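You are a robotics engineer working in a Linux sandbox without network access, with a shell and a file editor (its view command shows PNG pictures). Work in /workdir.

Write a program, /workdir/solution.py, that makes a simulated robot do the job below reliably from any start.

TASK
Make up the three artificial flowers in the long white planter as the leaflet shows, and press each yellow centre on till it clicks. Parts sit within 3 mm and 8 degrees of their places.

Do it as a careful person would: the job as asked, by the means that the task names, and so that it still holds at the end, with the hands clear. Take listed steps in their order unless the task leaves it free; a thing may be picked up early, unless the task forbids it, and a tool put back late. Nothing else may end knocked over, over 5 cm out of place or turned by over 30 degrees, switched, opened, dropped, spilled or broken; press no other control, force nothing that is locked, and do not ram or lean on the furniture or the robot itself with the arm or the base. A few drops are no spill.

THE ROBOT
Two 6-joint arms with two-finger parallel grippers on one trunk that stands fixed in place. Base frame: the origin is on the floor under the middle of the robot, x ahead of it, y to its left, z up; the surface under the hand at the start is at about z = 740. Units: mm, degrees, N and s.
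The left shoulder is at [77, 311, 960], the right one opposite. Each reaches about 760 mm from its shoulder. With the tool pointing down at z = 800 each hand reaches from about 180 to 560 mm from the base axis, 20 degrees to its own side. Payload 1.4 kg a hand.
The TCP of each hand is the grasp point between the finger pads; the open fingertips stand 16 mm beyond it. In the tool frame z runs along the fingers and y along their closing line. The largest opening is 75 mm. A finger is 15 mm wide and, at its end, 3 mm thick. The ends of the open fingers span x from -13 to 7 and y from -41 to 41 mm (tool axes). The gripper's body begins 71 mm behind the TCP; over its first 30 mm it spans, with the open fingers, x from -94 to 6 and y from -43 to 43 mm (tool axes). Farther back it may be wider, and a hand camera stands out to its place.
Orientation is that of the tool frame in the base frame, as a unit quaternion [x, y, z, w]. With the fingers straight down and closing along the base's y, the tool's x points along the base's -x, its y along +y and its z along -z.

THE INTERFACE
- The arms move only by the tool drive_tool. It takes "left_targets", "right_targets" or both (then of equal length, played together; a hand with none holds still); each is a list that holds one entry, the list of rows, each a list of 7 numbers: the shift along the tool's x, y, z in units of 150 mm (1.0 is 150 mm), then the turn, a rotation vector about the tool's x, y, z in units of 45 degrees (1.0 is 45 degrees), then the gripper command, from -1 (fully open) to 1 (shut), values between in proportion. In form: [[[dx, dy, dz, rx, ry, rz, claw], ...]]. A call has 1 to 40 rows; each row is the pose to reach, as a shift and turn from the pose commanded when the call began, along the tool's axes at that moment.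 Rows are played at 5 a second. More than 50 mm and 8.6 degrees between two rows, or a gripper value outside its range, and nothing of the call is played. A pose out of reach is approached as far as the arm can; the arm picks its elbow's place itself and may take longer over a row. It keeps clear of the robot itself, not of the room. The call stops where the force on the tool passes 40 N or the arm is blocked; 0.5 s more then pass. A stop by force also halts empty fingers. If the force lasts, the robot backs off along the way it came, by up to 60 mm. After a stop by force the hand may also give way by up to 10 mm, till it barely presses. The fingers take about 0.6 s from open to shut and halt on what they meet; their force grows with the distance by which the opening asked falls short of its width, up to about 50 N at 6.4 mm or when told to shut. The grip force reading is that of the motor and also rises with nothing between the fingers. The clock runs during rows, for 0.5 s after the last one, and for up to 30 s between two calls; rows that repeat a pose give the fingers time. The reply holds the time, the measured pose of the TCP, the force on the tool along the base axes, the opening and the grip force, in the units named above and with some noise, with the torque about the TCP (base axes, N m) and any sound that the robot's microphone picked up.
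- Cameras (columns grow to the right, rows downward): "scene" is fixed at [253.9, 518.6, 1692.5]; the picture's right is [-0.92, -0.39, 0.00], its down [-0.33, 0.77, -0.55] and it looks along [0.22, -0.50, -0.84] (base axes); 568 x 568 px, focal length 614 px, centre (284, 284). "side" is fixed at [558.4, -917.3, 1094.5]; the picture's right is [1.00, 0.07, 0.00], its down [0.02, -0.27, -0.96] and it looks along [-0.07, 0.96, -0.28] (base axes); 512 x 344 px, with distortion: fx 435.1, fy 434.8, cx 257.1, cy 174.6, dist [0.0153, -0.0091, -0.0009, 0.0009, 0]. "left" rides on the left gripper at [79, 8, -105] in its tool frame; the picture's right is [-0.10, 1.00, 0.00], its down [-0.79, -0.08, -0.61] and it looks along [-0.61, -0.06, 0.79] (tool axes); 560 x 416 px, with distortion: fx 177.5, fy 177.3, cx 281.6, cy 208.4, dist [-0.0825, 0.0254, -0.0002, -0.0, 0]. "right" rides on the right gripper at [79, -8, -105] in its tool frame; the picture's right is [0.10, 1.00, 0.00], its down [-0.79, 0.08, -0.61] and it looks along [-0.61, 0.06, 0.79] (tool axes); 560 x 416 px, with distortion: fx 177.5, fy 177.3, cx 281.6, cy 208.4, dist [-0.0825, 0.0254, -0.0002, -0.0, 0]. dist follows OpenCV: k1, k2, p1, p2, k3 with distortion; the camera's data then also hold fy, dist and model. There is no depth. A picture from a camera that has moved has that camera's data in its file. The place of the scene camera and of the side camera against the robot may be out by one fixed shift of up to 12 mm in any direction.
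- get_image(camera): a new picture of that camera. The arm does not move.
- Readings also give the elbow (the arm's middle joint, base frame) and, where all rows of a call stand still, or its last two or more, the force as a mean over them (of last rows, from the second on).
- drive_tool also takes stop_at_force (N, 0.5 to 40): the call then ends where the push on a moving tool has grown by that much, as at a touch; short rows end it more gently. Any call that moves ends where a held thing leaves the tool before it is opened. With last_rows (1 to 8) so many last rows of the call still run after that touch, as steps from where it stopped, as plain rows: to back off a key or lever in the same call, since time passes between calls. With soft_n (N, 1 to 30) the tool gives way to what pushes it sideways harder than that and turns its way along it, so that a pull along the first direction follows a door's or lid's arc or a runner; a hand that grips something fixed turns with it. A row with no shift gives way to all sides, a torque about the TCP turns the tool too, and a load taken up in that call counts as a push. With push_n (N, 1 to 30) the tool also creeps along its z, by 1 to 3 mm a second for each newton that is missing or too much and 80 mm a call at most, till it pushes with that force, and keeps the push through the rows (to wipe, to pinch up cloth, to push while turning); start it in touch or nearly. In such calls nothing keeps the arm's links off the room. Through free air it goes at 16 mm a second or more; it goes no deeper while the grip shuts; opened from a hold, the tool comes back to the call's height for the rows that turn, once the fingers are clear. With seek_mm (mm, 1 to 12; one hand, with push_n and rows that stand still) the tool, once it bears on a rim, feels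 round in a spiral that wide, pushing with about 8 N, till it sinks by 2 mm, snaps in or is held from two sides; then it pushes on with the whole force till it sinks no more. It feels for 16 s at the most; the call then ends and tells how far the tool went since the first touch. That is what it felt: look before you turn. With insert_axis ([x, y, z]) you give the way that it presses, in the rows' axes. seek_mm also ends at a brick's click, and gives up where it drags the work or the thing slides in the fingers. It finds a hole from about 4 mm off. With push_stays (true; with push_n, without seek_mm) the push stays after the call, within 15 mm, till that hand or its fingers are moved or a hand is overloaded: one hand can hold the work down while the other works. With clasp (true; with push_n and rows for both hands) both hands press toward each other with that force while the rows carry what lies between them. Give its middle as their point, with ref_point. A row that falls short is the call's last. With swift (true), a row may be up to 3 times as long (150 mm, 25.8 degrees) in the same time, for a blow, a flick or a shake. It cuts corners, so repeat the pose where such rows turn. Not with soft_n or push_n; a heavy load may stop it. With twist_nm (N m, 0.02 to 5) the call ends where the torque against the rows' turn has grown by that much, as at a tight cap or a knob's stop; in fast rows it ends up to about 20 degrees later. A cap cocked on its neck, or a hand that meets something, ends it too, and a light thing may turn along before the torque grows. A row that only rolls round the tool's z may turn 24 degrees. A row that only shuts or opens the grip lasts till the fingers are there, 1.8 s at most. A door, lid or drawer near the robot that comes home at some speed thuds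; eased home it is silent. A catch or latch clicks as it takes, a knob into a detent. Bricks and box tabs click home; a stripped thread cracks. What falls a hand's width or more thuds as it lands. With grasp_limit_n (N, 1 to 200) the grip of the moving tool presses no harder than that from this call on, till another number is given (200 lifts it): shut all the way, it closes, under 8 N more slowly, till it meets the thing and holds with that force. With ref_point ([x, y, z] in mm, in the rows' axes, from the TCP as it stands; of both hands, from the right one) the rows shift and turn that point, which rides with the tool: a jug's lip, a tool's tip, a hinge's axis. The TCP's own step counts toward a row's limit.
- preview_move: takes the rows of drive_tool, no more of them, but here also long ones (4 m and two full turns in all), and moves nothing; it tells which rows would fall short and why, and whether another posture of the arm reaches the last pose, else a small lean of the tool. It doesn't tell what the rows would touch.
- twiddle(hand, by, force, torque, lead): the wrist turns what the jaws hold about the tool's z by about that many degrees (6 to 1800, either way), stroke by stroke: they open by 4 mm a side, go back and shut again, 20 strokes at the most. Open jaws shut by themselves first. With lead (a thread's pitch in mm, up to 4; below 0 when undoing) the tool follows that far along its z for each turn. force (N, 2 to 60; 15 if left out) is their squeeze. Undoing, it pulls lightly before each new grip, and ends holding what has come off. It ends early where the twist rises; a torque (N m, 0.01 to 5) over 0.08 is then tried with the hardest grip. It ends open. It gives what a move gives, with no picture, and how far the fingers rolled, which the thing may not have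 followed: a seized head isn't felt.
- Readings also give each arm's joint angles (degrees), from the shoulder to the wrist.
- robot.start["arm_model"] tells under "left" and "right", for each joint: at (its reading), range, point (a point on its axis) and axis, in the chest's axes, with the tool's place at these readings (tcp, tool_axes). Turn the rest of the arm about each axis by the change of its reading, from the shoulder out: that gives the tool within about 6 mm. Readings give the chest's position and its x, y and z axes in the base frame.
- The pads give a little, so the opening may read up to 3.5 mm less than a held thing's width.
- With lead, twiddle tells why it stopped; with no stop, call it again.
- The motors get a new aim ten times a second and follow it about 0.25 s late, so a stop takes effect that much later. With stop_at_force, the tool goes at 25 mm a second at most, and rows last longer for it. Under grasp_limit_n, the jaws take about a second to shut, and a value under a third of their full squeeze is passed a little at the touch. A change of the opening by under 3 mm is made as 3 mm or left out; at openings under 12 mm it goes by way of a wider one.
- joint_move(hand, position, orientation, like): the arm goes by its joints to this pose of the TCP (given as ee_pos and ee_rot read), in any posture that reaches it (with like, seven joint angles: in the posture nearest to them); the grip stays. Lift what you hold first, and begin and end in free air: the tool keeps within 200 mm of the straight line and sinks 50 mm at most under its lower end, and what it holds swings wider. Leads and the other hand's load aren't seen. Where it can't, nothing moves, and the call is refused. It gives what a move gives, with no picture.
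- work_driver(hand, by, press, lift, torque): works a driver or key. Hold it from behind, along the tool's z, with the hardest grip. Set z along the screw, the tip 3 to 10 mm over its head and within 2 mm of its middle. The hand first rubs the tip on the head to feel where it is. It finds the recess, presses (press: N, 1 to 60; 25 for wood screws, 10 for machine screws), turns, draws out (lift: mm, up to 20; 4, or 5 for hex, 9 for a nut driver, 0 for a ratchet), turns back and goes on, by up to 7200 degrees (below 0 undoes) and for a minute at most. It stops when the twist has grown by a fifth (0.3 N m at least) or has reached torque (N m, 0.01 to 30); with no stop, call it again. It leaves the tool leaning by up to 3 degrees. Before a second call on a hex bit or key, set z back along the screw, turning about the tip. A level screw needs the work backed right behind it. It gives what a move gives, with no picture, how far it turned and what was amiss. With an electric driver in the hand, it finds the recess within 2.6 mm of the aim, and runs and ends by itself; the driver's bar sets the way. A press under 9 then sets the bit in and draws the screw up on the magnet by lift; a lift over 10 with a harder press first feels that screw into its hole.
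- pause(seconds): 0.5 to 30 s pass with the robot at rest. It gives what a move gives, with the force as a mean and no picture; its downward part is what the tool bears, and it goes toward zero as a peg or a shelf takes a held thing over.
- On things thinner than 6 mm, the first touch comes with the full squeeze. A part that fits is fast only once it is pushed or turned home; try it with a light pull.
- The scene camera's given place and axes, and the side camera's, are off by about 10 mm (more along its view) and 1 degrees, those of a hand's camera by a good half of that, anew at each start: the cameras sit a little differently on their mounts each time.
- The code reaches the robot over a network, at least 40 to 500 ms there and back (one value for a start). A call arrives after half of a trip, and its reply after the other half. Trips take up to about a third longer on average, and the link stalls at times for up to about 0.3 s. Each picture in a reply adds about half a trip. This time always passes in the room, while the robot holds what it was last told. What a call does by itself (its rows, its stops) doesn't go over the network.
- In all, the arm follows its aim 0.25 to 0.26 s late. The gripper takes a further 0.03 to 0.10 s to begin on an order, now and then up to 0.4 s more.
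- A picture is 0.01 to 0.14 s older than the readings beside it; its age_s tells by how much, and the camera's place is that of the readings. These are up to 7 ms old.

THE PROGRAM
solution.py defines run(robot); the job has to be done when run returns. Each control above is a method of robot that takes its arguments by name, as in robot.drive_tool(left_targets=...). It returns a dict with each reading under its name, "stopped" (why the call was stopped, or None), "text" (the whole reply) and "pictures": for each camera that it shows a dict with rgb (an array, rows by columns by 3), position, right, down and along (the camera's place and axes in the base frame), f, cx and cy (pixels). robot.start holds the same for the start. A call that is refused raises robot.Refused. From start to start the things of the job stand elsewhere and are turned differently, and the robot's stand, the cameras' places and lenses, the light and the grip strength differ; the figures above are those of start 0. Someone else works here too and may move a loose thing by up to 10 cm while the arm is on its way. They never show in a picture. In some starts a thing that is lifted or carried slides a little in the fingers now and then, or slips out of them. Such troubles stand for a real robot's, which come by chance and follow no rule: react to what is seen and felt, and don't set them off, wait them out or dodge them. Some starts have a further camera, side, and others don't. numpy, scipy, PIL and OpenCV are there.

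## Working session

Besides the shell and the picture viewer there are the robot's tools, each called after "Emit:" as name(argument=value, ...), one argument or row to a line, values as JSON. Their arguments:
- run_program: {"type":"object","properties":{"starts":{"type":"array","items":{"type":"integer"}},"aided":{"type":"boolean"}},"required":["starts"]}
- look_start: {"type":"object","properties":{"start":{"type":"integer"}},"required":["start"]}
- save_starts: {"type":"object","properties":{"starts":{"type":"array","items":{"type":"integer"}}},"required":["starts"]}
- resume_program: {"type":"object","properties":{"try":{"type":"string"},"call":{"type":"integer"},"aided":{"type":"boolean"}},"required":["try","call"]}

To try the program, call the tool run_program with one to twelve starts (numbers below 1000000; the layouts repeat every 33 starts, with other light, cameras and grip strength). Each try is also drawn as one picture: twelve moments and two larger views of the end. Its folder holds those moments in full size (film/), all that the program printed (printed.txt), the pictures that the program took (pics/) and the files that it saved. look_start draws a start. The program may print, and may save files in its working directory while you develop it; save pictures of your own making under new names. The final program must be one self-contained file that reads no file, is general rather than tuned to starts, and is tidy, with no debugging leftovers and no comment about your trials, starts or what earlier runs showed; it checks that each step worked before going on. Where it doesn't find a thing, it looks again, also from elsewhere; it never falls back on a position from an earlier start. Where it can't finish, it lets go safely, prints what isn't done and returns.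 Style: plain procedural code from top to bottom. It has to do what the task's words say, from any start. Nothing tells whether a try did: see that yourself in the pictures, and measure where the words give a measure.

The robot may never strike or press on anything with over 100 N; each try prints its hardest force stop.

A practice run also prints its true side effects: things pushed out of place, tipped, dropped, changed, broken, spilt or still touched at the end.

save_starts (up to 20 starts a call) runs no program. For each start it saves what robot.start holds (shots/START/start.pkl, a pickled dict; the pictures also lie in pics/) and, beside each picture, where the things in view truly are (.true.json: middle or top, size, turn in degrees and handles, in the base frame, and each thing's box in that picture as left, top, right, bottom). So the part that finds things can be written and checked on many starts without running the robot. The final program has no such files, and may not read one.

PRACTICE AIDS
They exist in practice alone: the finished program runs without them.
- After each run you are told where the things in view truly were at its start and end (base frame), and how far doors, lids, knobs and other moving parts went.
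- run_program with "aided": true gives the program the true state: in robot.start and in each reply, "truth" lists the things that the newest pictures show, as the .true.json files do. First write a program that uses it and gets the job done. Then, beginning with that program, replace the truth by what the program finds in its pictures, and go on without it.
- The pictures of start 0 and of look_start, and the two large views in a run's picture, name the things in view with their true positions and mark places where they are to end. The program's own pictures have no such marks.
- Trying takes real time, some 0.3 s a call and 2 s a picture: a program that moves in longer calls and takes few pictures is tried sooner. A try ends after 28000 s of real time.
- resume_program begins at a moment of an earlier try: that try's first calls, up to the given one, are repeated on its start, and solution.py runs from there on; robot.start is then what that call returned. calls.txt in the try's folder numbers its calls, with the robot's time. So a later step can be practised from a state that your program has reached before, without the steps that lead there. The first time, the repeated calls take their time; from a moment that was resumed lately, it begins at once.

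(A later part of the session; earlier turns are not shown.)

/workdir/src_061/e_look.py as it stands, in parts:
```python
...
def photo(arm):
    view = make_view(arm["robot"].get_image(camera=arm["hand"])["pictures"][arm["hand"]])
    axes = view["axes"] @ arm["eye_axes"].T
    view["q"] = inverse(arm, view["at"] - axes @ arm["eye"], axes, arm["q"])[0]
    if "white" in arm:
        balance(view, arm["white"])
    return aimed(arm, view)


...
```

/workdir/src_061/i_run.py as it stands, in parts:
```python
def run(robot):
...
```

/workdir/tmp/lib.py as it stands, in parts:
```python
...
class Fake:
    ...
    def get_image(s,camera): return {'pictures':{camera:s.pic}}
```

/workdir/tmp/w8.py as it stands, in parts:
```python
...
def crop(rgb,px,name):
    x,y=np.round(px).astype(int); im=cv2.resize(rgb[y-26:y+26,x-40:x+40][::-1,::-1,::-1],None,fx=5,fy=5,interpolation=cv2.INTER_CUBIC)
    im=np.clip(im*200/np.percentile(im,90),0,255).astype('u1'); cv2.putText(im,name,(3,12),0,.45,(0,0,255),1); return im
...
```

Emit:
run_program(
  starts=[1024,1025,1026,1027,1028,1029,1030,1031,1032,1040,1051,1054],
)

```text
start 1024: the program ran to its end; ended at 1182 s after 682 calls; force stops 0; side effects: none; picture: runs/061_start1024/film.png
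truly, at the start (base frame, mm): flower planter middle [546.0, -64.0, 770.0], turned -92.0 degrees; flower stem middle [611.0, 405.0, 819.0], turned 99.0 degrees; leaf collar middle [541.0, 394.0, 772.0], turned 9.0 degrees; large petal ring middle [585.0, -323.0, 756.0], turned 87.0 degrees; small petal ring middle [495.0, -389.0, 757.0], turned 87.0 degrees; flower stem middle [621.0, 335.0, 819.0], turned 99.0 degrees; leaf collar middle [552.0, 324.0, 772.0], turned 9.0 degrees; large petal ring middle [580.0, -393.0, 756.0], turned 87.0 degrees; small petal ring middle [504.0, -249.0, 757.0], turned 87.0 degrees; flower stem middle [632.0, 266.0, 819.0], turned 99.0 degrees; leaf collar middle [563.0, 255.0, 772.0], turned 9.0 degrees; large petal ring middle [589.0, -253.0, 756.0], turned 87.0 degrees; small petal ring middle [500.0, -319.0, 757.0], turned 87.0 degrees; flower centre middle [474.0, 383.0, 770.0], turned 99.0 degrees; flower centre middle [485.0, 314.0, 770.0], turned 99.0 degrees; flower centre middle [496.0, 245.0, 770.0], turned 99.0 degrees
truly, at the end (base frame, mm): flower planter middle [547.0, -64.0, 770.0], turned -92.0 degrees; flower stem middle [548.0, 6.0, 829.0], turned 55.0 degrees; leaf collar middle [548.0, 6.0, 839.0], turned -2.0 degrees; large petal ring middle [548.0, 6.0, 887.0], turned 114.0 degrees; small petal ring middle [544.0, -134.0, 897.0], turned 143.0 degrees; flower stem middle [546.0, -64.0, 849.0], turned 60.0 degrees; leaf collar middle [546.0, -64.0, 859.0], turned -56.0 degrees; large petal ring middle [545.0, -63.0, 907.0], turned 113.0 degrees; small petal ring middle [546.0, -64.0, 917.0], turned 87.0 degrees; flower stem middle [544.0, -134.0, 829.0], turned 61.0 degrees; leaf collar middle [544.0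, -134.0, 839.0], turned -1.0 degrees; large petal ring middle [544.0, -133.0, 887.0], turned 114.0 degrees; small petal ring middle [548.0, 6.0, 897.0], turned 88.0 degrees; flower centre middle [548.0, 6.0, 906.0], turned 59.0 degrees; flower centre middle [546.0, -64.0, 926.0], turned 55.0 degrees; flower centre middle [544.0, -134.0, 906.0], turned 49.0 degrees
The three flowers are made up, and each centre has clicked.

start 1025: the program ran to its end; ended at 943 s after 676 calls; force stops 0; side effects: none; picture: runs/061_start1025/film.png
truly, at the start (base frame, mm): flower planter middle [533.0, -47.0, 770.0], turned -100.0 degrees; flower stem middle [608.0, 382.0, 819.0], turned 113.0 degrees; leaf collar middle [543.0, 354.0, 772.0], turned 23.0 degrees; large petal ring middle [549.0, -321.0, 756.0], turned 96.0 degrees; small petal ring middle [472.0, -400.0, 757.0], turned 96.0 degrees; flower stem middle [635.0, 317.0, 819.0], turned 113.0 degrees; leaf collar middle [570.0, 290.0, 772.0], turned 23.0 degrees; large petal ring middle [556.0, -391.0, 756.0], turned 96.0 degrees; small petal ring middle [458.0, -261.0, 757.0], turned 96.0 degrees; flower stem middle [662.0, 252.0, 819.0], turned 113.0 degrees; leaf collar middle [597.0, 225.0, 772.0], turned 23.0 degrees; large petal ring middle [542.0, -251.0, 756.0], turned 96.0 degrees; small petal ring middle [465.0, -330.0, 757.0], turned 96.0 degrees; flower centre middle [480.0, 328.0, 770.0], turned 113.0 degrees; flower centre middle [508.0, 263.0, 770.0], turned 113.0 degrees; flower centre middle [535.0, 199.0, 770.0], turned 113.0 degrees
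truly, at the end (base frame, mm): flower planter middle [534.0, -47.0, 770.0], turned -100.0 degrees; flower stem middle [545.0, 21.0, 829.0], turned 70.0 degrees; leaf collar middle [546.0, 22.0, 839.0], turned -12.0 degrees; large petal ring middle [546.0, 22.0, 887.0], turned 87.0 degrees; small petal ring middle [521.0, -116.0, 897.0], turned 140.0 degrees; flower stem middle [533.0, -48.0, 849.0], turned 74.0 degrees; leaf collar middle [533.0, -47.0, 859.0], turned -65.0 degrees; large petal ring middle [532.0, -47.0, 907.0], turned 157.0 degrees; small petal ring middle [533.0, -48.0, 917.0], turned 139.0 degrees; flower stem middle [521.0, -116.0, 829.0], turned 67.0 degrees; leaf collar middle [521.0, -116.0, 839.0], turned -8.0 degrees; large petal ring middle [521.0, -115.0, 887.0], turned 106.0 degrees; small petal ring middle [545.0, 22.0, 897.0], turned 119.0 degrees; flower centre middle [545.0, 21.0, 906.0], turned 59.0 degrees; flower centre middle [533.0, -48.0, 926.0], turned 52.0 degrees; flower centre middle [521.0, -116.0, 906.0], turned 47.0 degrees
The three flowers are made up, and each centre has clicked.

start 1026: the program ran to its end; ended at 1068 s after 714 calls; force stops 0; side effects: none; picture: runs/061_start1026/film.png
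truly, at the start (base frame, mm): flower planter middle [547.0, -34.0, 770.0], turned -83.0 degrees; flower stem middle [619.0, 346.0, 819.0], turned 97.0 degrees; leaf collar middle [550.0, 337.0, 772.0], turned 7.0 degrees; large petal ring middle [572.0, -318.0, 756.0], turned 89.0 degrees; small petal ring middle [486.0, -387.0, 757.0], turned 89.0 degrees; flower stem middle [628.0, 276.0, 819.0], turned 97.0 degrees; leaf collar middle [558.0, 268.0, 772.0], turned 7.0 degrees; large petal ring middle [571.0, -388.0, 756.0], turned 89.0 degrees; small petal ring middle [488.0, -247.0, 757.0], turned 89.0 degrees; flower stem middle [636.0, 207.0, 819.0], turned 97.0 degrees; leaf collar middle [566.0, 198.0, 772.0], turned 7.0 degrees; large petal ring middle [573.0, -248.0, 756.0], turned 89.0 degrees; small petal ring middle [487.0, -317.0, 757.0], turned 89.0 degrees; flower centre middle [482.0, 329.0, 770.0], turned 97.0 degrees; flower centre middle [491.0, 260.0, 770.0], turned 97.0 degrees; flower centre middle [499.0, 190.0, 770.0], turned 97.0 degrees
truly, at the end (base frame, mm): flower planter middle [548.0, -35.0, 770.0], turned -83.0 degrees; flower stem middle [540.0, 35.0, 829.0], turned 64.0 degrees; leaf collar middle [539.0, 35.0, 839.0], turned 8.0 degrees; large petal ring middle [539.0, 35.0, 887.0], turned 123.0 degrees; small petal ring middle [556.0, -104.0, 897.0], turned 156.0 degrees; flower stem middle [548.0, -34.0, 849.0], turned 65.0 degrees; leaf collar middle [547.0, -34.0, 859.0], turned -48.0 degrees; large petal ring middle [547.0, -33.0, 907.0], turned 122.0 degrees; small petal ring middle [547.0, -34.0, 917.0], turned 96.0 degrees; flower stem middle [556.0, -104.0, 829.0], turned 67.0 degrees; leaf collar middle [556.0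, -103.0, 839.0], turned 7.0 degrees; large petal ring middle [555.0, -103.0, 887.0], turned 123.0 degrees; small petal ring middle [539.0, 35.0, 897.0], turned 157.0 degrees; flower centre middle [540.0, 35.0, 906.0], turned 60.0 degrees; flower centre middle [547.0, -34.0, 926.0], turned 57.0 degrees; flower centre middle [556.0, -104.0, 906.0], turned 51.0 degrees
The three flowers are made up, and each centre has clicked.

start 1027: the program ran to its end; ended at 908 s after 692 calls; force stops 0; side effects: none; picture: runs/061_start1027/film.png
truly, at the start (base frame, mm): flower planter middle [531.0, -31.0, 770.0], turned -93.0 degrees; flower stem middle [611.0, 378.0, 819.0], turned 94.0 degrees; leaf collar middle [541.0, 373.0, 772.0], turned 4.0 degrees; large petal ring middle [585.0, -309.0, 756.0], turned 90.0 degrees; small petal ring middle [500.0, -380.0, 757.0], turned 90.0 degrees; flower stem middle [616.0, 308.0, 819.0], turned 94.0 degrees; leaf collar middle [546.0, 303.0, 772.0], turned 4.0 degrees; large petal ring middle [585.0, -379.0, 756.0], turned 90.0 degrees; small petal ring middle [500.0, -240.0, 757.0], turned 90.0 degrees; flower stem middle [621.0, 238.0, 819.0], turned 94.0 degrees; leaf collar middle [551.0, 233.0, 772.0], turned 4.0 degrees; large petal ring middle [585.0, -239.0, 756.0], turned 90.0 degrees; small petal ring middle [500.0, -310.0, 757.0], turned 90.0 degrees; flower centre middle [473.0, 368.0, 770.0], turned 94.0 degrees; flower centre middle [478.0, 299.0, 770.0], turned 94.0 degrees; flower centre middle [483.0, 229.0, 770.0], turned 94.0 degrees
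truly, at the end (base frame, mm): flower planter middle [531.0, -31.0, 770.0], turned -93.0 degrees; flower stem middle [535.0, 39.0, 829.0], turned 54.0 degrees; leaf collar middle [535.0, 39.0, 839.0], turned -3.0 degrees; large petal ring middle [534.0, 39.0, 887.0], turned 112.0 degrees; small petal ring middle [527.0, -101.0, 897.0], turned 146.0 degrees; flower stem middle [531.0, -31.0, 849.0], turned 58.0 degrees; leaf collar middle [531.0, -30.0, 859.0], turned -59.0 degrees; large petal ring middle [531.0, -30.0, 907.0], turned 111.0 degrees; small petal ring middle [530.0, -31.0, 917.0], turned 86.0 degrees; flower stem middle [527.0, -101.0, 829.0], turned 58.0 degrees; leaf collar middle [527.0, -101.0, 839.0], turned -5.0 degrees; large petal ring middle [526.0, -100.0, 887.0], turned 113.0 degrees; small petal ring middle [534.0, 38.0, 897.0], turned 145.0 degrees; flower centre middle [535.0, 39.0, 906.0], turned 61.0 degrees; flower centre middle [531.0, -31.0, 926.0], turned 54.0 degrees; flower centre middle [527.0, -101.0, 906.0], turned 49.0 degrees
The three flowers are made up, and each centre has clicked.

start 1028: the program ran to its end; ended at 927 s after 746 calls; force stops 0; side effects: none; picture: runs/061_start1028/film.png
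truly, at the start (base frame, mm): flower planter middle [537.0, -59.0, 770.0], turned -81.0 degrees; flower stem middle [624.0, 357.0, 819.0], turned 97.0 degrees; leaf collar middle [555.0, 347.0, 772.0], turned 7.0 degrees; large petal ring middle [585.0, -309.0, 756.0], turned 90.0 degrees; small petal ring middle [500.0, -380.0, 757.0], turned 90.0 degrees; flower stem middle [633.0, 287.0, 819.0], turned 97.0 degrees; leaf collar middle [564.0, 278.0, 772.0], turned 7.0 degrees; large petal ring middle [585.0, -379.0, 756.0], turned 90.0 degrees; small petal ring middle [500.0, -240.0, 757.0], turned 90.0 degrees; flower stem middle [642.0, 218.0, 819.0], turned 97.0 degrees; leaf collar middle [573.0, 209.0, 772.0], turned 7.0 degrees; large petal ring middle [585.0, -239.0, 756.0], turned 90.0 degrees; small petal ring middle [500.0, -310.0, 757.0], turned 90.0 degrees; flower centre middle [487.0, 339.0, 770.0], turned 97.0 degrees; flower centre middle [496.0, 269.0, 770.0], turned 97.0 degrees; flower centre middle [505.0, 200.0, 770.0], turned 97.0 degrees
truly, at the end (base frame, mm): flower planter middle [537.0, -59.0, 770.0], turned -81.0 degrees; flower stem middle [526.0, 10.0, 829.0], turned 66.0 degrees; leaf collar middle [526.0, 11.0, 839.0], turned 10.0 degrees; large petal ring middle [526.0, 11.0, 887.0], turned 124.0 degrees; small petal ring middle [547.0, -128.0, 897.0], turned 159.0 degrees; flower stem middle [536.0, -58.0, 849.0], turned 63.0 degrees; leaf collar middle [536.0, -58.0, 859.0], turned -46.0 degrees; large petal ring middle [536.0, -57.0, 907.0], turned 126.0 degrees; small petal ring middle [536.0, -58.0, 917.0], turned 100.0 degrees; flower stem middle [548.0, -128.0, 829.0], turned 66.0 degrees; leaf collar middle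 [547.0, -128.0, 839.0], turned 10.0 degrees; large petal ring middle [546.0, -128.0, 887.0], turned 125.0 degrees; small petal ring middle [526.0, 10.0, 897.0], turned 156.0 degrees; flower centre middle [526.0, 10.0, 906.0], turned 58.0 degrees; flower centre middle [536.0, -58.0, 926.0], turned 56.0 degrees; flower centre middle [547.0, -128.0, 906.0], turned 50.0 degrees
The three flowers are made up, and each centre has clicked.

start 1029: the program ran to its end; ended at 722 s after 481 calls; force stops 0; side effects: none; picture: runs/061_start1029/film.png
truly, at the start (base frame, mm): flower planter middle [545.0, -34.0, 770.0], turned -88.0 degrees; flower stem middle [617.0, 395.0, 819.0], turned 94.0 degrees; leaf collar middle [547.0, 390.0, 772.0], turned 4.0 degrees; large petal ring middle [585.0, -309.0, 756.0], turned 90.0 degrees; small petal ring middle [500.0, -380.0, 757.0], turned 90.0 degrees; flower stem middle [622.0, 325.0, 819.0], turned 94.0 degrees; leaf collar middle [552.0, 320.0, 772.0], turned 4.0 degrees; large petal ring middle [585.0, -379.0, 756.0], turned 90.0 degrees; small petal ring middle [500.0, -240.0, 757.0], turned 90.0 degrees; flower stem middle [627.0, 255.0, 819.0], turned 94.0 degrees; leaf collar middle [557.0, 251.0, 772.0], turned 4.0 degrees; large petal ring middle [585.0, -239.0, 756.0], turned 90.0 degrees; small petal ring middle [500.0, -310.0, 757.0], turned 90.0 degrees; flower centre middle [480.0, 386.0, 770.0], turned 94.0 degrees; flower centre middle [484.0, 316.0, 770.0], turned 94.0 degrees; flower centre middle [489.0, 246.0, 770.0], turned 94.0 degrees
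truly, at the end (base frame, mm): flower planter middle [545.0, -34.0, 770.0], turned -88.0 degrees; flower stem middle [543.0, 36.0, 829.0], turned 59.0 degrees; leaf collar middle [543.0, 37.0, 839.0], turned 2.0 degrees; large petal ring middle [542.0, 37.0, 887.0], turned 117.0 degrees; small petal ring middle [546.0, -104.0, 897.0], turned 152.0 degrees; flower stem middle [544.0, -33.0, 849.0], turned 58.0 degrees; leaf collar middle [545.0, -34.0, 859.0], turned -52.0 degrees; large petal ring middle [544.0, -33.0, 907.0], turned 116.0 degrees; small petal ring middle [498.0, -240.0, 757.0], turned 90.0 degrees; flower stem middle [547.0, -104.0, 829.0], turned 62.0 degrees; leaf collar middle [547.0, -103.0, 839.0], turned 2.0 degrees; large petal ring middle [546.0, -103.0, 887.0], turned 118.0 degrees; small petal ring middle [506.0, -357.0, 757.0], turned -27.0 degrees; flower centre middle [479.0, 386.0, 770.0], turned 94.0 degrees; flower centre middle [484.0, 316.0, 770.0], turned 94.0 degrees; flower centre middle [489.0, 246.0, 770.0], turned 94.0 degrees
Stopped: a small ring has slipped out of the fingers.
Not done: left small ring, middle small ring, right centre, left centre, middle centre

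start 1030: the program ran to its end; ended at 962 s after 664 calls; force stops 0; side effects: none; picture: runs/061_start1030/film.png
truly, at the start (base frame, mm): flower planter middle [515.0, -70.0, 770.0], turned -90.0 degrees; flower stem middle [636.0, 357.0, 819.0], turned 100.0 degrees; leaf collar middle [568.0, 345.0, 772.0], turned 10.0 degrees; large petal ring middle [576.0, -323.0, 756.0], turned 92.0 degrees; small petal ring middle [494.0, -397.0, 757.0], turned 92.0 degrees; flower stem middle [648.0, 288.0, 819.0], turned 100.0 degrees; leaf collar middle [580.0, 276.0, 772.0], turned 10.0 degrees; large petal ring middle [579.0, -393.0, 756.0], turned 92.0 degrees; small petal ring middle [489.0, -257.0, 757.0], turned 92.0 degrees; flower stem middle [660.0, 219.0, 819.0], turned 100.0 degrees; leaf collar middle [592.0, 207.0, 772.0], turned 10.0 degrees; large petal ring middle [574.0, -253.0, 756.0], turned 92.0 degrees; small petal ring middle [491.0, -327.0, 757.0], turned 92.0 degrees; flower centre middle [501.0, 333.0, 770.0], turned 100.0 degrees; flower centre middle [512.0, 264.0, 770.0], turned 100.0 degrees; flower centre middle [524.0, 195.0, 770.0], turned 100.0 degrees
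truly, at the end (base frame, mm): flower planter middle [515.0, -70.0, 770.0], turned -90.0 degrees; flower stem middle [515.0, 0.0, 829.0], turned 63.0 degrees; leaf collar middle [515.0, 0.0, 839.0], turned 1.0 degrees; large petal ring middle [514.0, 1.0, 887.0], turned 115.0 degrees; small petal ring middle [515.0, -140.0, 897.0], turned 149.0 degrees; flower stem middle [515.0, -70.0, 849.0], turned 62.0 degrees; leaf collar middle [516.0, -70.0, 859.0], turned -55.0 degrees; large petal ring middle [515.0, -69.0, 907.0], turned 115.0 degrees; small petal ring middle [515.0, -70.0, 917.0], turned 89.0 degrees; flower stem middle [515.0, -140.0, 829.0], turned 60.0 degrees; leaf collar middle [516.0, -140.0, 839.0], turned 0.0 degrees; large petal ring middle [515.0, -139.0, 887.0], turned 116.0 degrees; small petal ring middle [515.0, 0.0, 897.0], turned 148.0 degrees; flower centre middle [515.0, 0.0, 906.0], turned 55.0 degrees; flower centre middle [515.0, -70.0, 926.0], turned 52.0 degrees; flower centre middle [515.0, -140.0, 906.0], turned 46.0 degrees
The three flowers are made up, and each centre has clicked.

start 1031: the program ran to its end; ended at 883 s after 695 calls; force stops 0; side effects: none; picture: runs/061_start1031/film.png
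truly, at the start (base frame, mm): flower planter middle [554.0, -66.0, 770.0], turned -87.0 degrees; flower stem middle [662.0, 363.0, 819.0], turned 69.0 degrees; leaf collar middle [597.0, 388.0, 772.0], turned -21.0 degrees; large petal ring middle [560.0, -324.0, 756.0], turned 94.0 degrees; small petal ring middle [480.0, -401.0, 757.0], turned 94.0 degrees; flower stem middle [637.0, 298.0, 819.0], turned 69.0 degrees; leaf collar middle [572.0, 323.0, 772.0], turned -21.0 degrees; large petal ring middle [565.0, -393.0, 756.0], turned 94.0 degrees; small petal ring middle [470.0, -261.0, 757.0], turned 94.0 degrees; flower stem middle [611.0, 232.0, 819.0], turned 69.0 degrees; leaf collar middle [546.0, 257.0, 772.0], turned -21.0 degrees; large petal ring middle [554.0, -254.0, 756.0], turned 94.0 degrees; small petal ring middle [475.0, -331.0, 757.0], turned 94.0 degrees; flower centre middle [534.0, 413.0, 770.0], turned 69.0 degrees; flower centre middle [508.0, 348.0, 770.0], turned 69.0 degrees; flower centre middle [483.0, 282.0, 770.0], turned 69.0 degrees
truly, at the end (base frame, mm): flower planter middle [554.0, -66.0, 770.0], turned -87.0 degrees; flower stem middle [551.0, 3.0, 829.0], turned 33.0 degrees; leaf collar middle [551.0, 4.0, 839.0], turned 2.0 degrees; large petal ring middle [550.0, 4.0, 887.0], turned 119.0 degrees; small petal ring middle [557.0, -137.0, 897.0], turned 152.0 degrees; flower stem middle [554.0, -66.0, 849.0], turned 34.0 degrees; leaf collar middle [554.0, -66.0, 859.0], turned -51.0 degrees; large petal ring middle [553.0, -66.0, 907.0], turned 172.0 degrees; small petal ring middle [554.0, -67.0, 917.0], turned 93.0 degrees; flower stem middle [558.0, -136.0, 829.0], turned 56.0 degrees; leaf collar middle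 [558.0, -136.0, 839.0], turned 145.0 degrees; large petal ring middle [557.0, -136.0, 887.0], turned 120.0 degrees; small petal ring middle [550.0, 3.0, 897.0], turned 153.0 degrees; flower centre middle [551.0, 3.0, 906.0], turned 58.0 degrees; flower centre middle [554.0, -66.0, 926.0], turned 53.0 degrees; flower centre middle [558.0, -136.0, 906.0], turned 49.0 degrees
The three flowers are made up, and each centre has clicked.

start 1032: the program ran to its end; ended at 850 s after 669 calls; force stops 0; side effects: none; picture: runs/061_start1032/film.png
truly, at the start (base frame, mm): flower planter middle [520.0, -57.0, 770.0], turned -92.0 degrees; flower stem middle [623.0, 348.0, 819.0], turned 79.0 degrees; leaf collar middle [555.0, 361.0, 772.0], turned -11.0 degrees; large petal ring middle [576.0, -317.0, 756.0], turned 92.0 degrees; small petal ring middle [494.0, -391.0, 757.0], turned 92.0 degrees; flower stem middle [610.0, 279.0, 819.0], turned 79.0 degrees; leaf collar middle [541.0, 292.0, 772.0], turned -11.0 degrees; large petal ring middle [579.0, -387.0, 756.0], turned 92.0 degrees; small petal ring middle [488.0, -252.0, 757.0], turned 92.0 degrees; flower stem middle [597.0, 210.0, 819.0], turned 79.0 degrees; leaf collar middle [528.0, 223.0, 772.0], turned -11.0 degrees; large petal ring middle [573.0, -247.0, 756.0], turned 92.0 degrees; small petal ring middle [491.0, -322.0, 757.0], turned 92.0 degrees; flower centre middle [488.0, 374.0, 770.0], turned 79.0 degrees; flower centre middle [475.0, 305.0, 770.0], turned 79.0 degrees; flower centre middle [462.0, 236.0, 770.0], turned 79.0 degrees
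truly, at the end (base frame, mm): flower planter middle [520.0, -57.0, 770.0], turned -92.0 degrees; flower stem middle [522.0, 13.0, 829.0], turned 46.0 degrees; leaf collar middle [521.0, 13.0, 839.0], turned -2.0 degrees; large petal ring middle [521.0, 13.0, 887.0], turned 114.0 degrees; small petal ring middle [517.0, -127.0, 897.0], turned 148.0 degrees; flower stem middle [520.0, -57.0, 849.0], turned 45.0 degrees; leaf collar middle [520.0, -57.0, 859.0], turned -56.0 degrees; large petal ring middle [519.0, -57.0, 907.0], turned 115.0 degrees; small petal ring middle [520.0, -58.0, 917.0], turned 88.0 degrees; flower stem middle [517.0, -127.0, 829.0], turned 48.0 degrees; leaf collar middle [517.0, -126.0, 839.0], turned -1.0 degrees; large petal ring middle [517.0, -126.0, 887.0], turned 114.0 degrees; small petal ring middle [522.0, 12.0, 897.0], turned 147.0 degrees; flower centre middle [522.0, 13.0, 906.0], turned 58.0 degrees; flower centre middle [520.0, -57.0, 926.0], turned 54.0 degrees; flower centre middle [517.0, -127.0, 906.0], turned 48.0 degrees
The three flowers are made up, and each centre has clicked.

start 1040: the program ran to its end; ended at 733 s after 436 calls; force stops 0; side effects: none; picture: runs/061_start1040/film.png
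truly, at the start (base frame, mm): flower planter middle [542.0, -44.0, 770.0], turned -81.0 degrees; flower stem middle [623.0, 371.0, 819.0], turned 79.0 degrees; leaf collar middle [554.0, 384.0, 772.0], turned -11.0 degrees; large petal ring middle [585.0, -309.0, 756.0], turned 90.0 degrees; small petal ring middle [500.0, -380.0, 757.0], turned 90.0 degrees; flower stem middle [609.0, 302.0, 819.0], turned 79.0 degrees; leaf collar middle [541.0, 315.0, 772.0], turned -11.0 degrees; large petal ring middle [585.0, -379.0, 756.0], turned 90.0 degrees; small petal ring middle [500.0, -240.0, 757.0], turned 90.0 degrees; flower stem middle [596.0, 233.0, 819.0], turned 79.0 degrees; leaf collar middle [527.0, 246.0, 772.0], turned -11.0 degrees; large petal ring middle [585.0, -239.0, 756.0], turned 90.0 degrees; small petal ring middle [500.0, -310.0, 757.0], turned 90.0 degrees; flower centre middle [487.0, 397.0, 770.0], turned 79.0 degrees; flower centre middle [474.0, 328.0, 770.0], turned 79.0 degrees; flower centre middle [461.0, 259.0, 770.0], turned 79.0 degrees
truly, at the end (base frame, mm): flower planter middle [542.0, -44.0, 770.0], turned -81.0 degrees; flower stem middle [532.0, 25.0, 829.0], turned 40.0 degrees; leaf collar middle [532.0, 25.0, 839.0], turned 9.0 degrees; large petal ring middle [531.0, 26.0, 887.0], turned 124.0 degrees; small petal ring middle [441.0, -78.0, 749.0], turned 0.0 degrees; flower stem middle [543.0, -44.0, 849.0], turned 41.0 degrees; leaf collar middle [542.0, -44.0, 859.0], turned -46.0 degrees; large petal ring middle [542.0, -43.0, 907.0], turned 124.0 degrees; small petal ring middle [499.0, -240.0, 757.0], turned 90.0 degrees; flower stem middle [553.0, -113.0, 829.0], turned 44.0 degrees; leaf collar middle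 [553.0, -113.0, 839.0], turned 10.0 degrees; large petal ring middle [553.0, -112.0, 887.0], turned 125.0 degrees; small petal ring middle [498.0, -310.0, 757.0], turned 90.0 degrees; flower centre middle [487.0, 397.0, 770.0], turned 79.0 degrees; flower centre middle [474.0, 328.0, 770.0], turned 79.0 degrees; flower centre middle [461.0, 259.0, 770.0], turned 79.0 degrees
Stopped: a small ring has slipped out of the fingers.
Not done: right small ring, left small ring, middle small ring, right centre, left centre, middle centre

start 1051: the program ran to its end; ended at 919 s after 679 calls; force stops 0; side effects: none; picture: runs/061_start1051/film.png
truly, at the start (base frame, mm): flower planter middle [555.0, -44.0, 770.0], turned -79.0 degrees; flower stem middle [634.0, 362.0, 819.0], turned 99.0 degrees; leaf collar middle [565.0, 350.0, 772.0], turned 9.0 degrees; large petal ring middle [573.0, -320.0, 756.0], turned 96.0 degrees; small petal ring middle [496.0, -399.0, 757.0], turned 96.0 degrees; flower stem middle [645.0, 293.0, 819.0], turned 99.0 degrees; leaf collar middle [576.0, 281.0, 772.0], turned 9.0 degrees; large petal ring middle [580.0, -389.0, 756.0], turned 96.0 degrees; small petal ring middle [482.0, -259.0, 757.0], turned 96.0 degrees; flower stem middle [656.0, 224.0, 819.0], turned 99.0 degrees; leaf collar middle [587.0, 212.0, 772.0], turned 9.0 degrees; large petal ring middle [566.0, -250.0, 756.0], turned 96.0 degrees; small petal ring middle [489.0, -329.0, 757.0], turned 96.0 degrees; flower centre middle [498.0, 339.0, 770.0], turned 99.0 degrees; flower centre middle [509.0, 270.0, 770.0], turned 99.0 degrees; flower centre middle [520.0, 201.0, 770.0], turned 99.0 degrees
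truly, at the end (base frame, mm): flower planter middle [556.0, -45.0, 770.0], turned -79.0 degrees; flower stem middle [542.0, 24.0, 829.0], turned 68.0 degrees; leaf collar middle [542.0, 24.0, 839.0], turned 11.0 degrees; large petal ring middle [541.0, 24.0, 887.0], turned 126.0 degrees; small petal ring middle [569.0, -114.0, 897.0], turned 160.0 degrees; flower stem middle [556.0, -45.0, 849.0], turned 65.0 degrees; leaf collar middle [556.0, -45.0, 859.0], turned -43.0 degrees; large petal ring middle [555.0, -45.0, 907.0], turned 178.0 degrees; small petal ring middle [555.0, -45.0, 917.0], turned 161.0 degrees; flower stem middle [570.0, -114.0, 829.0], turned 68.0 degrees; leaf collar middle [570.0, -114.0, 839.0], turned 12.0 degrees; large petal ring middle [569.0, -113.0, 887.0], turned 127.0 degrees; small petal ring middle [542.0, 23.0, 897.0], turned 160.0 degrees; flower centre middle [542.0, 24.0, 906.0], turned 58.0 degrees; flower centre middle [556.0, -45.0, 926.0], turned 56.0 degrees; flower centre middle [570.0, -114.0, 906.0], turned 50.0 degrees
The three flowers are made up, and each centre has clicked.

start 1054: the program ran to its end; ended at 883 s after 682 calls; force stops 0; side effects: none; picture: runs/061_start1054/film.png
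truly, at the start (base frame, mm): flower planter middle [555.0, -40.0, 770.0], turned -110.0 degrees; flower stem middle [620.0, 396.0, 819.0], turned 97.0 degrees; leaf collar middle [551.0, 387.0, 772.0], turned 7.0 degrees; large petal ring middle [562.0, -325.0, 756.0], turned 96.0 degrees; small petal ring middle [485.0, -404.0, 757.0], turned 96.0 degrees; flower stem middle [629.0, 326.0, 819.0], turned 97.0 degrees; leaf collar middle [559.0, 318.0, 772.0], turned 7.0 degrees; large petal ring middle [569.0, -394.0, 756.0], turned 96.0 degrees; small petal ring middle [470.0, -265.0, 757.0], turned 96.0 degrees; flower stem middle [637.0, 257.0, 819.0], turned 97.0 degrees; leaf collar middle [568.0, 248.0, 772.0], turned 7.0 degrees; large petal ring middle [554.0, -255.0, 756.0], turned 96.0 degrees; small petal ring middle [477.0, -335.0, 757.0], turned 96.0 degrees; flower centre middle [483.0, 379.0, 770.0], turned 97.0 degrees; flower centre middle [492.0, 310.0, 770.0], turned 97.0 degrees; flower centre middle [500.0, 240.0, 770.0], turned 97.0 degrees
truly, at the end (base frame, mm): flower planter middle [555.0, -40.0, 770.0], turned -110.0 degrees; flower stem middle [579.0, 26.0, 829.0], turned 60.0 degrees; leaf collar middle [579.0, 26.0, 839.0], turned -21.0 degrees; large petal ring middle [579.0, 26.0, 887.0], turned 96.0 degrees; small petal ring middle [529.0, -105.0, 897.0], turned 129.0 degrees; flower stem middle [554.0, -40.0, 849.0], turned 62.0 degrees; leaf collar middle [554.0, -40.0, 859.0], turned -75.0 degrees; large petal ring middle [553.0, -40.0, 907.0], turned 145.0 degrees; small petal ring middle [554.0, -40.0, 917.0], turned 128.0 degrees; flower stem middle [530.0, -105.0, 829.0], turned 63.0 degrees; leaf collar middle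 [530.0, -105.0, 839.0], turned -19.0 degrees; large petal ring middle [530.0, -105.0, 887.0], turned 95.0 degrees; small petal ring middle [580.0, 26.0, 897.0], turned 130.0 degrees; flower centre middle [579.0, 26.0, 906.0], turned 63.0 degrees; flower centre middle [554.0, -40.0, 926.0], turned 57.0 degrees; flower centre middle [530.0, -105.0, 906.0], turned 51.0 degrees
The three flowers are made up, and each centre has clicked.
```

```bash
cd /workdir && cat > tmp/pz.py <<'E'
import sys,glob
from PIL import Image, ImageDraw
# usage: pz.py cols zoom run:name ...
cols,z=int(sys.argv[1]),float(sys.argv[2]); items=sys.argv[3:]; w,h=400,300
W=Image.new('RGB',(cols*w,-(-len(items)//cols)*h)); run=None
for i,n in enumerate(items):
    if ':' in n: run,n=n.split(':')
    f=glob.glob(f'/workdir/runs/{run}/pics/{n}_*.png')[0]; im=Image.open(f).convert('RGB')
    a,b=280/z,208/z; im=im.crop((int(281-a),int(195-b),int(281+a),int(195+b))).rotate(180).resize((w,h),Image.LANCZOS)
    ImageDraw.Draw(im).text((4,4),run[-4:]+' '+f.split('/')[-1][:-4],fill=(255,255,0)); W.paste(im,((i%cols)*w,(i//cols)*h))
W.save('/workdir/tmp/v.png')
E
for s in 1029 1040; do ls runs/061_start$s/pics | grep png | tail -14 | tr '\n' ' ' | sed 's/.png//g'; echo; tail -28 runs/061_start$s/calls.txt | sed 's/drive_tool/D/; s/get_image/I/; s/ s / /' | tr '\n' ';'; echo; done
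```

```text
489_right 490_left 492_right 493_left 500_left 504_left 508_right 510_right 513_right 515_right 519_left 522_right 525_right 527_right 
454 669.2 D;455 673.4 D;456 673.6 I;457 677.2 D;458 678.1 joint_move;459 680.9 D;460 681.1 I;461 684.4 D;462 684.7 I;463 687.2 D;464 689.2 D;465 689.4 I;466 690.7 D;467 690.9 I;468 692.8 D;469 694.2 D;470 696.1 D;471 696.3 I;472 699.4 D;473 700.4 joint_move;474 700.6 I;475 704.7 D;476 705.0 I;477 709.0 D;478 709.3 I;479 712.6 D;480 717.2 D;481 721.8 D;
445_right 446_left 448_right 449_left 451_right 452_left 462_left 465_left 469_right 471_right 475_right 477_right 481_left 484_right 
409 673.1 D;410 675.8 D;411 679.3 D;412 679.7 I;413 682.0 D;414 686.0 D;415 686.3 I;416 690.2 D;417 691.3 joint_move;418 695.2 D;419 695.5 I;420 699.2 D;421 699.5 I;422 702.3 D;423 704.4 D;424 704.8 I;425 706.3 D;426 706.6 I;427 708.9 D;428 710.4 D;429 712.5 D;430 712.9 I;431 718.3 D;432 719.4 joint_move;433 719.8 I;434 723.6 D;435 728.8 D;436 732.6 D;
```

```bash
cd /workdir && python tmp/pz.py 4 2.2 061_start1029:513 515 522 525 061_start1040:471 475 477 484
```

```text
(no output)
```

View /workdir/tmp/v.png

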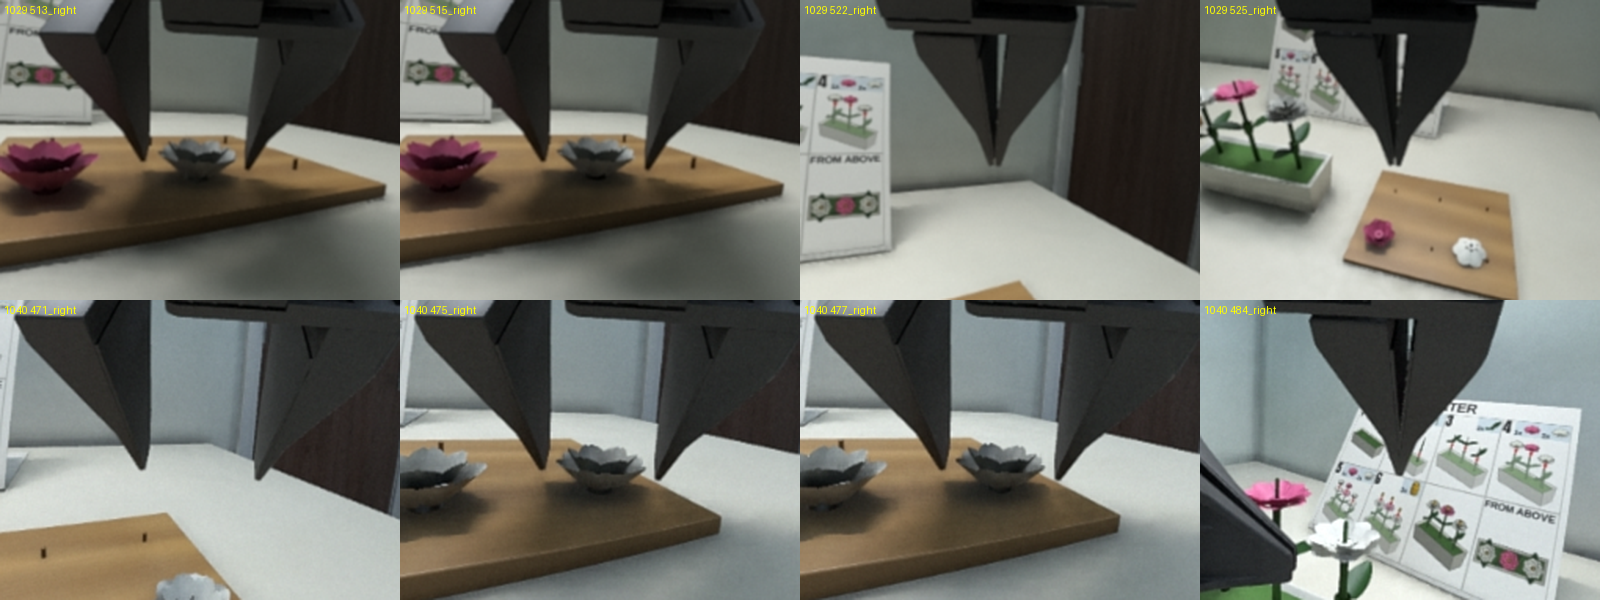

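```bash
cd /workdir && cat > solution.py <<'E'
def run(robot):
    s = robot.start
    print(s.get("text", "")[:700].replace("\n", " | "))
    r = robot.get_image(camera="right")
    print([(t["centre"], t["yaw"], t["tilt"]) for t in r.get("truth", []) if "small" in t["name"]])
E
cat src/f_glide.py; sed -n '/^def play/,/^def tool_of/p' src/d_move.py
```

```text
# ---------------------------------------------------------------- moving against the joints' friction

def solve(arm, tcp, axes, q):
    """The joint readings at which the tool truly has a pose, and by how much they miss it."""
    offset = arm["state"][OFFSET] + arm["state"][DRIFT]
    q, miss = inverse(arm, np.asarray(tcp, float), axes, q + offset)
    return q - offset, miss


def led(arm, q, way):
    """The command that brings joints to q when they move up (way 1), down (-1) or rest (0)."""
    up, down = arm["lead"]
    return q + (up + down) / 2 + way * (up - down) / 2


def follow(arm, path, free=True, **options):
    """Takes the joints through a list of readings and lets them rest; in free air it learns their friction."""
    steps = np.diff([arm["q"], *path], axis=0)
    way = np.clip(steps / 0.02, -1, 1) * (np.abs(steps).sum(0) > 0.15)
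    commands = list(led(arm, path, way))
    reply = play(arm, commands + [commands[-1]] * 2 + [led(arm, path[-1], 0)], **options)
    if free and not reply["stopped"]:
        for side, sign in enumerate((1, -1)):
            sure = (way[-3:] * sign > 0.99).all(0) & (steps[-6:].sum(0) * sign > 1.0)
            arm["lead"][side] += 0.3 * sure * np.clip(path[-1] - arm["q"], -0.6, 0.6)
        arm["lead"] = np.clip(arm["lead"], LEAD - 0.6, LEAD + 0.6)
    return reply


def line(arm, poses, speed):
    """Joint readings, a row apart, along straight lines through poses (tcp, axes)."""
    (at, now), path = tool_of(arm), [arm["q"]]
    for k, (tcp, axes) in enumerate(poses):
        twist = turn_of(axes @ now.T)
        count = int(np.ceil(max(np.linalg.norm(tcp - at), 4 * np.linalg.norm(twist), 0.1) / (speed * 0.2)))
        shares = np.arange(1, count + 1) / count
        if k == len(poses) - 1 and speed > 60:
            shares = np.r_[shares[:-1], 1 - 0.45 / count, 1 - 0.12 / count, 1]
        for share in shares:
            path.append(solve(arm, at + share * (tcp - at), turn(share * twist) @ now, path[-1])[0])
        at, now = np.asarray(tcp, float), axes
    return np.array(path[1:])


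def glide(arm, *poses, speed=160.0, **options):
    return follow(arm, line(arm, poses, speed), **options)


def claw_for(opening):
    return float(1 - opening / 37.5)


def set_claw(arm, opening, **options):
    arm["claw"] = claw_for(opening)
    return play(arm, [arm["command"]] * 2, **options)


def radial(arm, point):
    """The heading at which the wrist stays straight."""
    return bearing(np.asarray(point)[:2] - arm["model"]["point"][0][:2])


def levers(arm, point):
    """How far a point that rides with the tool goes for a degree of each joint."""
    tcp, _, shifts, turns = forward(arm, arm["q"] + arm["state"][OFFSET] + arm["state"][DRIFT])
    return shifts + np.radians(np.cross(turns.T, point - tcp)).T


def nudge(arm, step):
    """Moves joints by a fraction of a degree with one short pulse, which gets past their friction."""
    pulse = BAND + np.where(step > 0, *arm["kick"]) + 0.72 * np.sqrt(np.abs(step)) + 1.05 * np.abs(step)
    return play(arm, [led(arm, arm["q"], 0) + np.sign(step) * pulse, led(arm, arm["q"] + step, 0)])


def learn(arm, asked, left):
    """Makes later nudges stronger or weaker by what was left of the last one."""
    for side, sign in enumerate((1, -1)):
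        arm["kick"][side] += (asked * sign > 0) * np.clip(0.7 * sign * (left - 0.15 * asked), -0.12, 0.11)
    arm["kick"] = np.clip(arm["kick"], -0.5, 0.5)


def shoulder_at(arm, angle, way):
    return np.where(SHOULDER, led(arm, angle, way), arm["command"])


def dip(arm, depth, speed=15.0):
    """Lowers the tool by the shoulder alone, so that the other joints stay as they are."""
    lever, way = -levers(arm, corner(arm))[2, 1], np.sign(depth)
    angles = np.linspace(0, depth / lever, int(abs(depth) / speed / 0.2) + 2) + arm["q"][1]
    play(arm, [shoulder_at(arm, angle, way) for angle in (*angles, angles[-1])])
    short = (angles[-1] - arm["q"][1]) * way * lever
    if short > 2.5:
        play(arm, [shoulder_at(arm, angles[-1] + way * min(short, 7) / lever * share, way) for share in (0.5, 1, 1)])
    play(arm, [shoulder_at(arm, arm["q"][1], 0)])


def corner(arm):
    tcp, axes = tool_of(arm)
    return tcp + axes @ CORNER


def tips_at(point, heading, pitch):
    """The tool pose that has the fingertips' lowest corner at point."""
    axes = attitude(heading, pitch)
    return point - axes @ CORNER, axes


def eye_at(arm, point, heading, pitch):
    """The tool pose that has the hand's camera at point."""
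    axes = attitude(heading, pitch)
    return point - axes @ (arm["eye"] + arm["state"][MOUNT]), axes


def lift(arm, height, speed=50.0):
    """Moves the tool straight up, or down, while it may be touching something."""
    tcp, axes = tool_of(arm)
    return glide(arm, (tcp + height * UP, axes), speed=speed, free=False)


def travel(arm, pose):
    """Goes to a pose, over the tops of the flowers unless it is close by."""
    here = tool_of(arm)
    if np.linalg.norm((pose[0] - here[0])[:2]) < 40:
        return glide(arm, pose)
    high = [(np.r_[tcp[:2], CRUISE_Z], axes) for tcp, axes in (here, pose) if tcp[2] < CRUISE_Z - 5]
    return glide(arm, *high, pose)


def push(arm, force):
    """The command that makes the fingertips press straight down with that force where they are."""
    return led(arm, arm["q"], 0) - np.degrees(np.degrees(levers(arm, corner(arm))[2]) / 1000 * force / STIFFNESS)
def play(arm, commands, **options):
    """Sends joint commands as rows; steps that are too long for one row are split."""
    poses = [forward(arm, arm["command"])[:2]]
    steps, stride = [arm["command"]], 3 if options.get("swift") else 1
    for command in commands:
        at, axes = forward(arm, command)[:2]
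        length = max(np.linalg.norm(at - poses[-1][0]) / 46, np.linalg.norm(turn_of(axes @ poses[-1][1].T)) / 8)
        count = int(length / stride) + 1
        for q in np.linspace(steps[-1], command, count + 1)[1:]:
            steps.append(q)
            poses.append(forward(arm, q)[:2])
    for first in range(0, len(steps) - 1, 40):
        origin, frame = poses[first]
        rows = [[*map(float, (at - origin) @ frame / 150), *map(float, turn_of(frame.T @ axes) / 45), arm["claw"]]
                for at, axes in poses[first + 1:first + 41]]
        reply = arm["robot"].drive_tool(**{arm["hand"] + "_targets": [rows]}, **options)
        read(arm, reply)
        arm["command"] = steps[first + len(rows)]
        if reply["stopped"]:
            anchor(arm, arm["q"] - SAG)
            break
    return reply


def anchor(arm, q):
    """Sets the command anew, in absolute terms."""
    at, axes = forward(arm, q)[:2]
    reply = arm["robot"].joint_move(hand=arm["hand"], position=at.tolist(),
                                    orientation=Rotation.from_matrix(axes).as_quat().tolist(),
                                    like=np.insert(q, 2, 0.0).tolist())
    read(arm, reply)
    arm["command"] = np.array(q, float)
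    return reply
```

Emit:
resume_program(
  try="061_start1029",
  call=470,
  aided=true,
)

```text
start 1029: the program ran to its end; ended at 697 s after 1 calls; force stops 0; side effects: fl inner2 is still touched; picture: runs/062_start1029/film.png
truly, at the start (base frame, mm): flower planter middle [545.0, -34.0, 770.0], turned -88.0 degrees; flower stem middle [617.0, 395.0, 819.0], turned 94.0 degrees; leaf collar middle [547.0, 390.0, 772.0], turned 4.0 degrees; large petal ring middle [585.0, -309.0, 756.0], turned 90.0 degrees; small petal ring middle [500.0, -380.0, 757.0], turned 90.0 degrees; flower stem middle [622.0, 325.0, 819.0], turned 94.0 degrees; leaf collar middle [552.0, 320.0, 772.0], turned 4.0 degrees; large petal ring middle [585.0, -379.0, 756.0], turned 90.0 degrees; small petal ring middle [500.0, -240.0, 757.0], turned 90.0 degrees; flower stem middle [627.0, 255.0, 819.0], turned 94.0 degrees; leaf collar middle [557.0, 251.0, 772.0], turned 4.0 degrees; large petal ring middle [585.0, -239.0, 756.0], turned 90.0 degrees; small petal ring middle [500.0, -310.0, 757.0], turned 90.0 degrees; flower centre middle [480.0, 386.0, 770.0], turned 94.0 degrees; flower centre middle [484.0, 316.0, 770.0], turned 94.0 degrees; flower centre middle [489.0, 246.0, 770.0], turned 94.0 degrees
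truly, at the end (base frame, mm): flower planter middle [545.0, -34.0, 770.0], turned -88.0 degrees; flower stem middle [543.0, 36.0, 829.0], turned 59.0 degrees; leaf collar middle [543.0, 37.0, 839.0], turned 2.0 degrees; large petal ring middle [542.0, 37.0, 887.0], turned 117.0 degrees; small petal ring middle [546.0, -104.0, 897.0], turned 152.0 degrees; flower stem middle [544.0, -33.0, 849.0], turned 58.0 degrees; leaf collar middle [545.0, -34.0, 859.0], turned -52.0 degrees; large petal ring middle [544.0, -33.0, 907.0], turned 116.0 degrees; small petal ring middle [498.0, -240.0, 757.0], turned 90.0 degrees; flower stem middle [547.0, -104.0, 829.0], turned 62.0 degrees; leaf collar middle [547.0, -103.0, 839.0], turned 2.0 degrees; large petal ring middle [546.0, -103.0, 887.0], turned 118.0 degrees; small petal ring middle [499.0, -310.0, 783.0], turned 90.0 degrees; flower centre middle [479.0, 386.0, 770.0], turned 94.0 degrees; petal board middle [544.0, -310.0, 748.0], turned -90.0 degrees; stem board middle [562.0, 321.0, 755.0], turned -86.0 degrees
t: 696.1 | left_ee_pos: [442.5, 30.1, 923.2] | left_ee_rot: [0.334, 0.619, -0.37, 0.607] | left_ft_force: [0.3, 0.5, -1.1] | left_moment: [-0.05, 0.01, -0.02] | left_width: 3.2 | left_grip_force: 0.1 | left_joint angles: [22.6, 28.1, 0.0, 140.6, -79.6, 53.0, 3.5] | left_elbow: [192.9, 244.0, 1193.1] | right_ee_pos: [495.3, -306.5, 794.5] | right_ee_rot: [0.225, 0.894, -0.121, 0.368] | right_ft_force: [-1.0, -0.5, -1.1] | right_moment: [-0.02, -0.05, -0.03] | right_width: 37.2 | right_grip_force: 22.0 | right_joint angles: [6.8, 29.9, 0.0, 122.3, -10.7, 116.8, 25.6] | right_elbow: [210.2, -282.1, 1189.1] | right joints allow a turn about the tool's z of: [90.0, -150.0] | chest position: [0.0, -0.0, 960.1]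 | chest axes: [[1.0, 0.0
[([546.0, -104.0, 897.0], 152.0, 0), ([498.0, -240.0, 757.0], 90.0, 0), ([499.0, -310.0, 783.0], 90.0, 1)]
```

Emit:
resume_program(
  try="061_start1040",
  call=429,
  aided=true,
)

```text
start 1040: the program ran to its end; ended at 713 s after 1 calls; force stops 0; side effects: fl inner0 is still touched; picture: runs/063_start1040/film.png
truly, at the start (base frame, mm): flower planter middle [542.0, -44.0, 770.0], turned -81.0 degrees; flower stem middle [623.0, 371.0, 819.0], turned 79.0 degrees; leaf collar middle [554.0, 384.0, 772.0], turned -11.0 degrees; large petal ring middle [585.0, -309.0, 756.0], turned 90.0 degrees; small petal ring middle [500.0, -380.0, 757.0], turned 90.0 degrees; flower stem middle [609.0, 302.0, 819.0], turned 79.0 degrees; leaf collar middle [541.0, 315.0, 772.0], turned -11.0 degrees; large petal ring middle [585.0, -379.0, 756.0], turned 90.0 degrees; small petal ring middle [500.0, -240.0, 757.0], turned 90.0 degrees; flower stem middle [596.0, 233.0, 819.0], turned 79.0 degrees; leaf collar middle [527.0, 246.0, 772.0], turned -11.0 degrees; large petal ring middle [585.0, -239.0, 756.0], turned 90.0 degrees; small petal ring middle [500.0, -310.0, 757.0], turned 90.0 degrees; flower centre middle [487.0, 397.0, 770.0], turned 79.0 degrees; flower centre middle [474.0, 328.0, 770.0], turned 79.0 degrees; flower centre middle [461.0, 259.0, 770.0], turned 79.0 degrees
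truly, at the end (base frame, mm): flower planter middle [542.0, -44.0, 770.0], turned -81.0 degrees; flower stem middle [532.0, 25.0, 829.0], turned 40.0 degrees; leaf collar middle [532.0, 25.0, 839.0], turned 9.0 degrees; large petal ring middle [531.0, 26.0, 887.0], turned 124.0 degrees; small petal ring middle [501.0, -380.0, 783.0], turned 89.0 degrees; flower stem middle [542.0, -44.0, 849.0], turned 41.0 degrees; leaf collar middle [542.0, -44.0, 859.0], turned -46.0 degrees; large petal ring middle [542.0, -43.0, 907.0], turned 124.0 degrees; small petal ring middle [499.0, -240.0, 757.0], turned 90.0 degrees; flower stem middle [553.0, -113.0, 829.0], turned 44.0 degrees; leaf collar middle [553.0, -113.0, 839.0], turned 10.0 degrees; large petal ring middle [553.0, -112.0, 887.0], turned 125.0 degrees; small petal ring middle [498.0, -310.0, 757.0], turned 90.0 degrees; flower centre middle [487.0, 397.0, 770.0], turned 79.0 degrees; flower centre middle [474.0, 328.0, 770.0], turned 79.0 degrees; flower centre middle [461.0, 259.0, 770.0], turned 79.0 degrees
t: 712.5 | left_ee_pos: [454.0, -143.8, 945.1] | left_ee_rot: [0.281, 0.626, -0.331, 0.648] | left_ft_force: [-0.1, 0.0, -0.2] | left_moment: [0.0, 0.01, 0.01] | left_width: 4.3 | left_grip_force: 0.1 | left_joint angles: [47.0, 39.0, 0.0, 113.8, -66.2, 85.8, 3.1] | left_elbow: [187.2, 164.0, 1164.9] | right_ee_pos: [497.6, -377.3, 795.3] | right_ee_rot: [0.242, 0.89, -0.116, 0.369] | right_ft_force: [2.2, 1.4, -1.3] | right_moment: [0.03, 0.09, -0.02] | right_width: 37.3 | right_grip_force: 22.7 | right_joint angles: [-4.5, 29.8, 0.0, 123.1, -14.9, 109.7, 18.3] | right_elbow: [211.0, -312.1, 1189.0] | right joints allow a turn about the tool's z of: [100.0, -140.0] | chest position: [-0.1, 0.1, 959.9]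 | chest axes: [[1.0, 0.0, 
[([501.0, -380.0, 783.0], 89.0, 1), ([499.0, -240.0, 757.0], 90.0, 0), ([498.0, -310.0, 757.0], 90.0, 0)]
```

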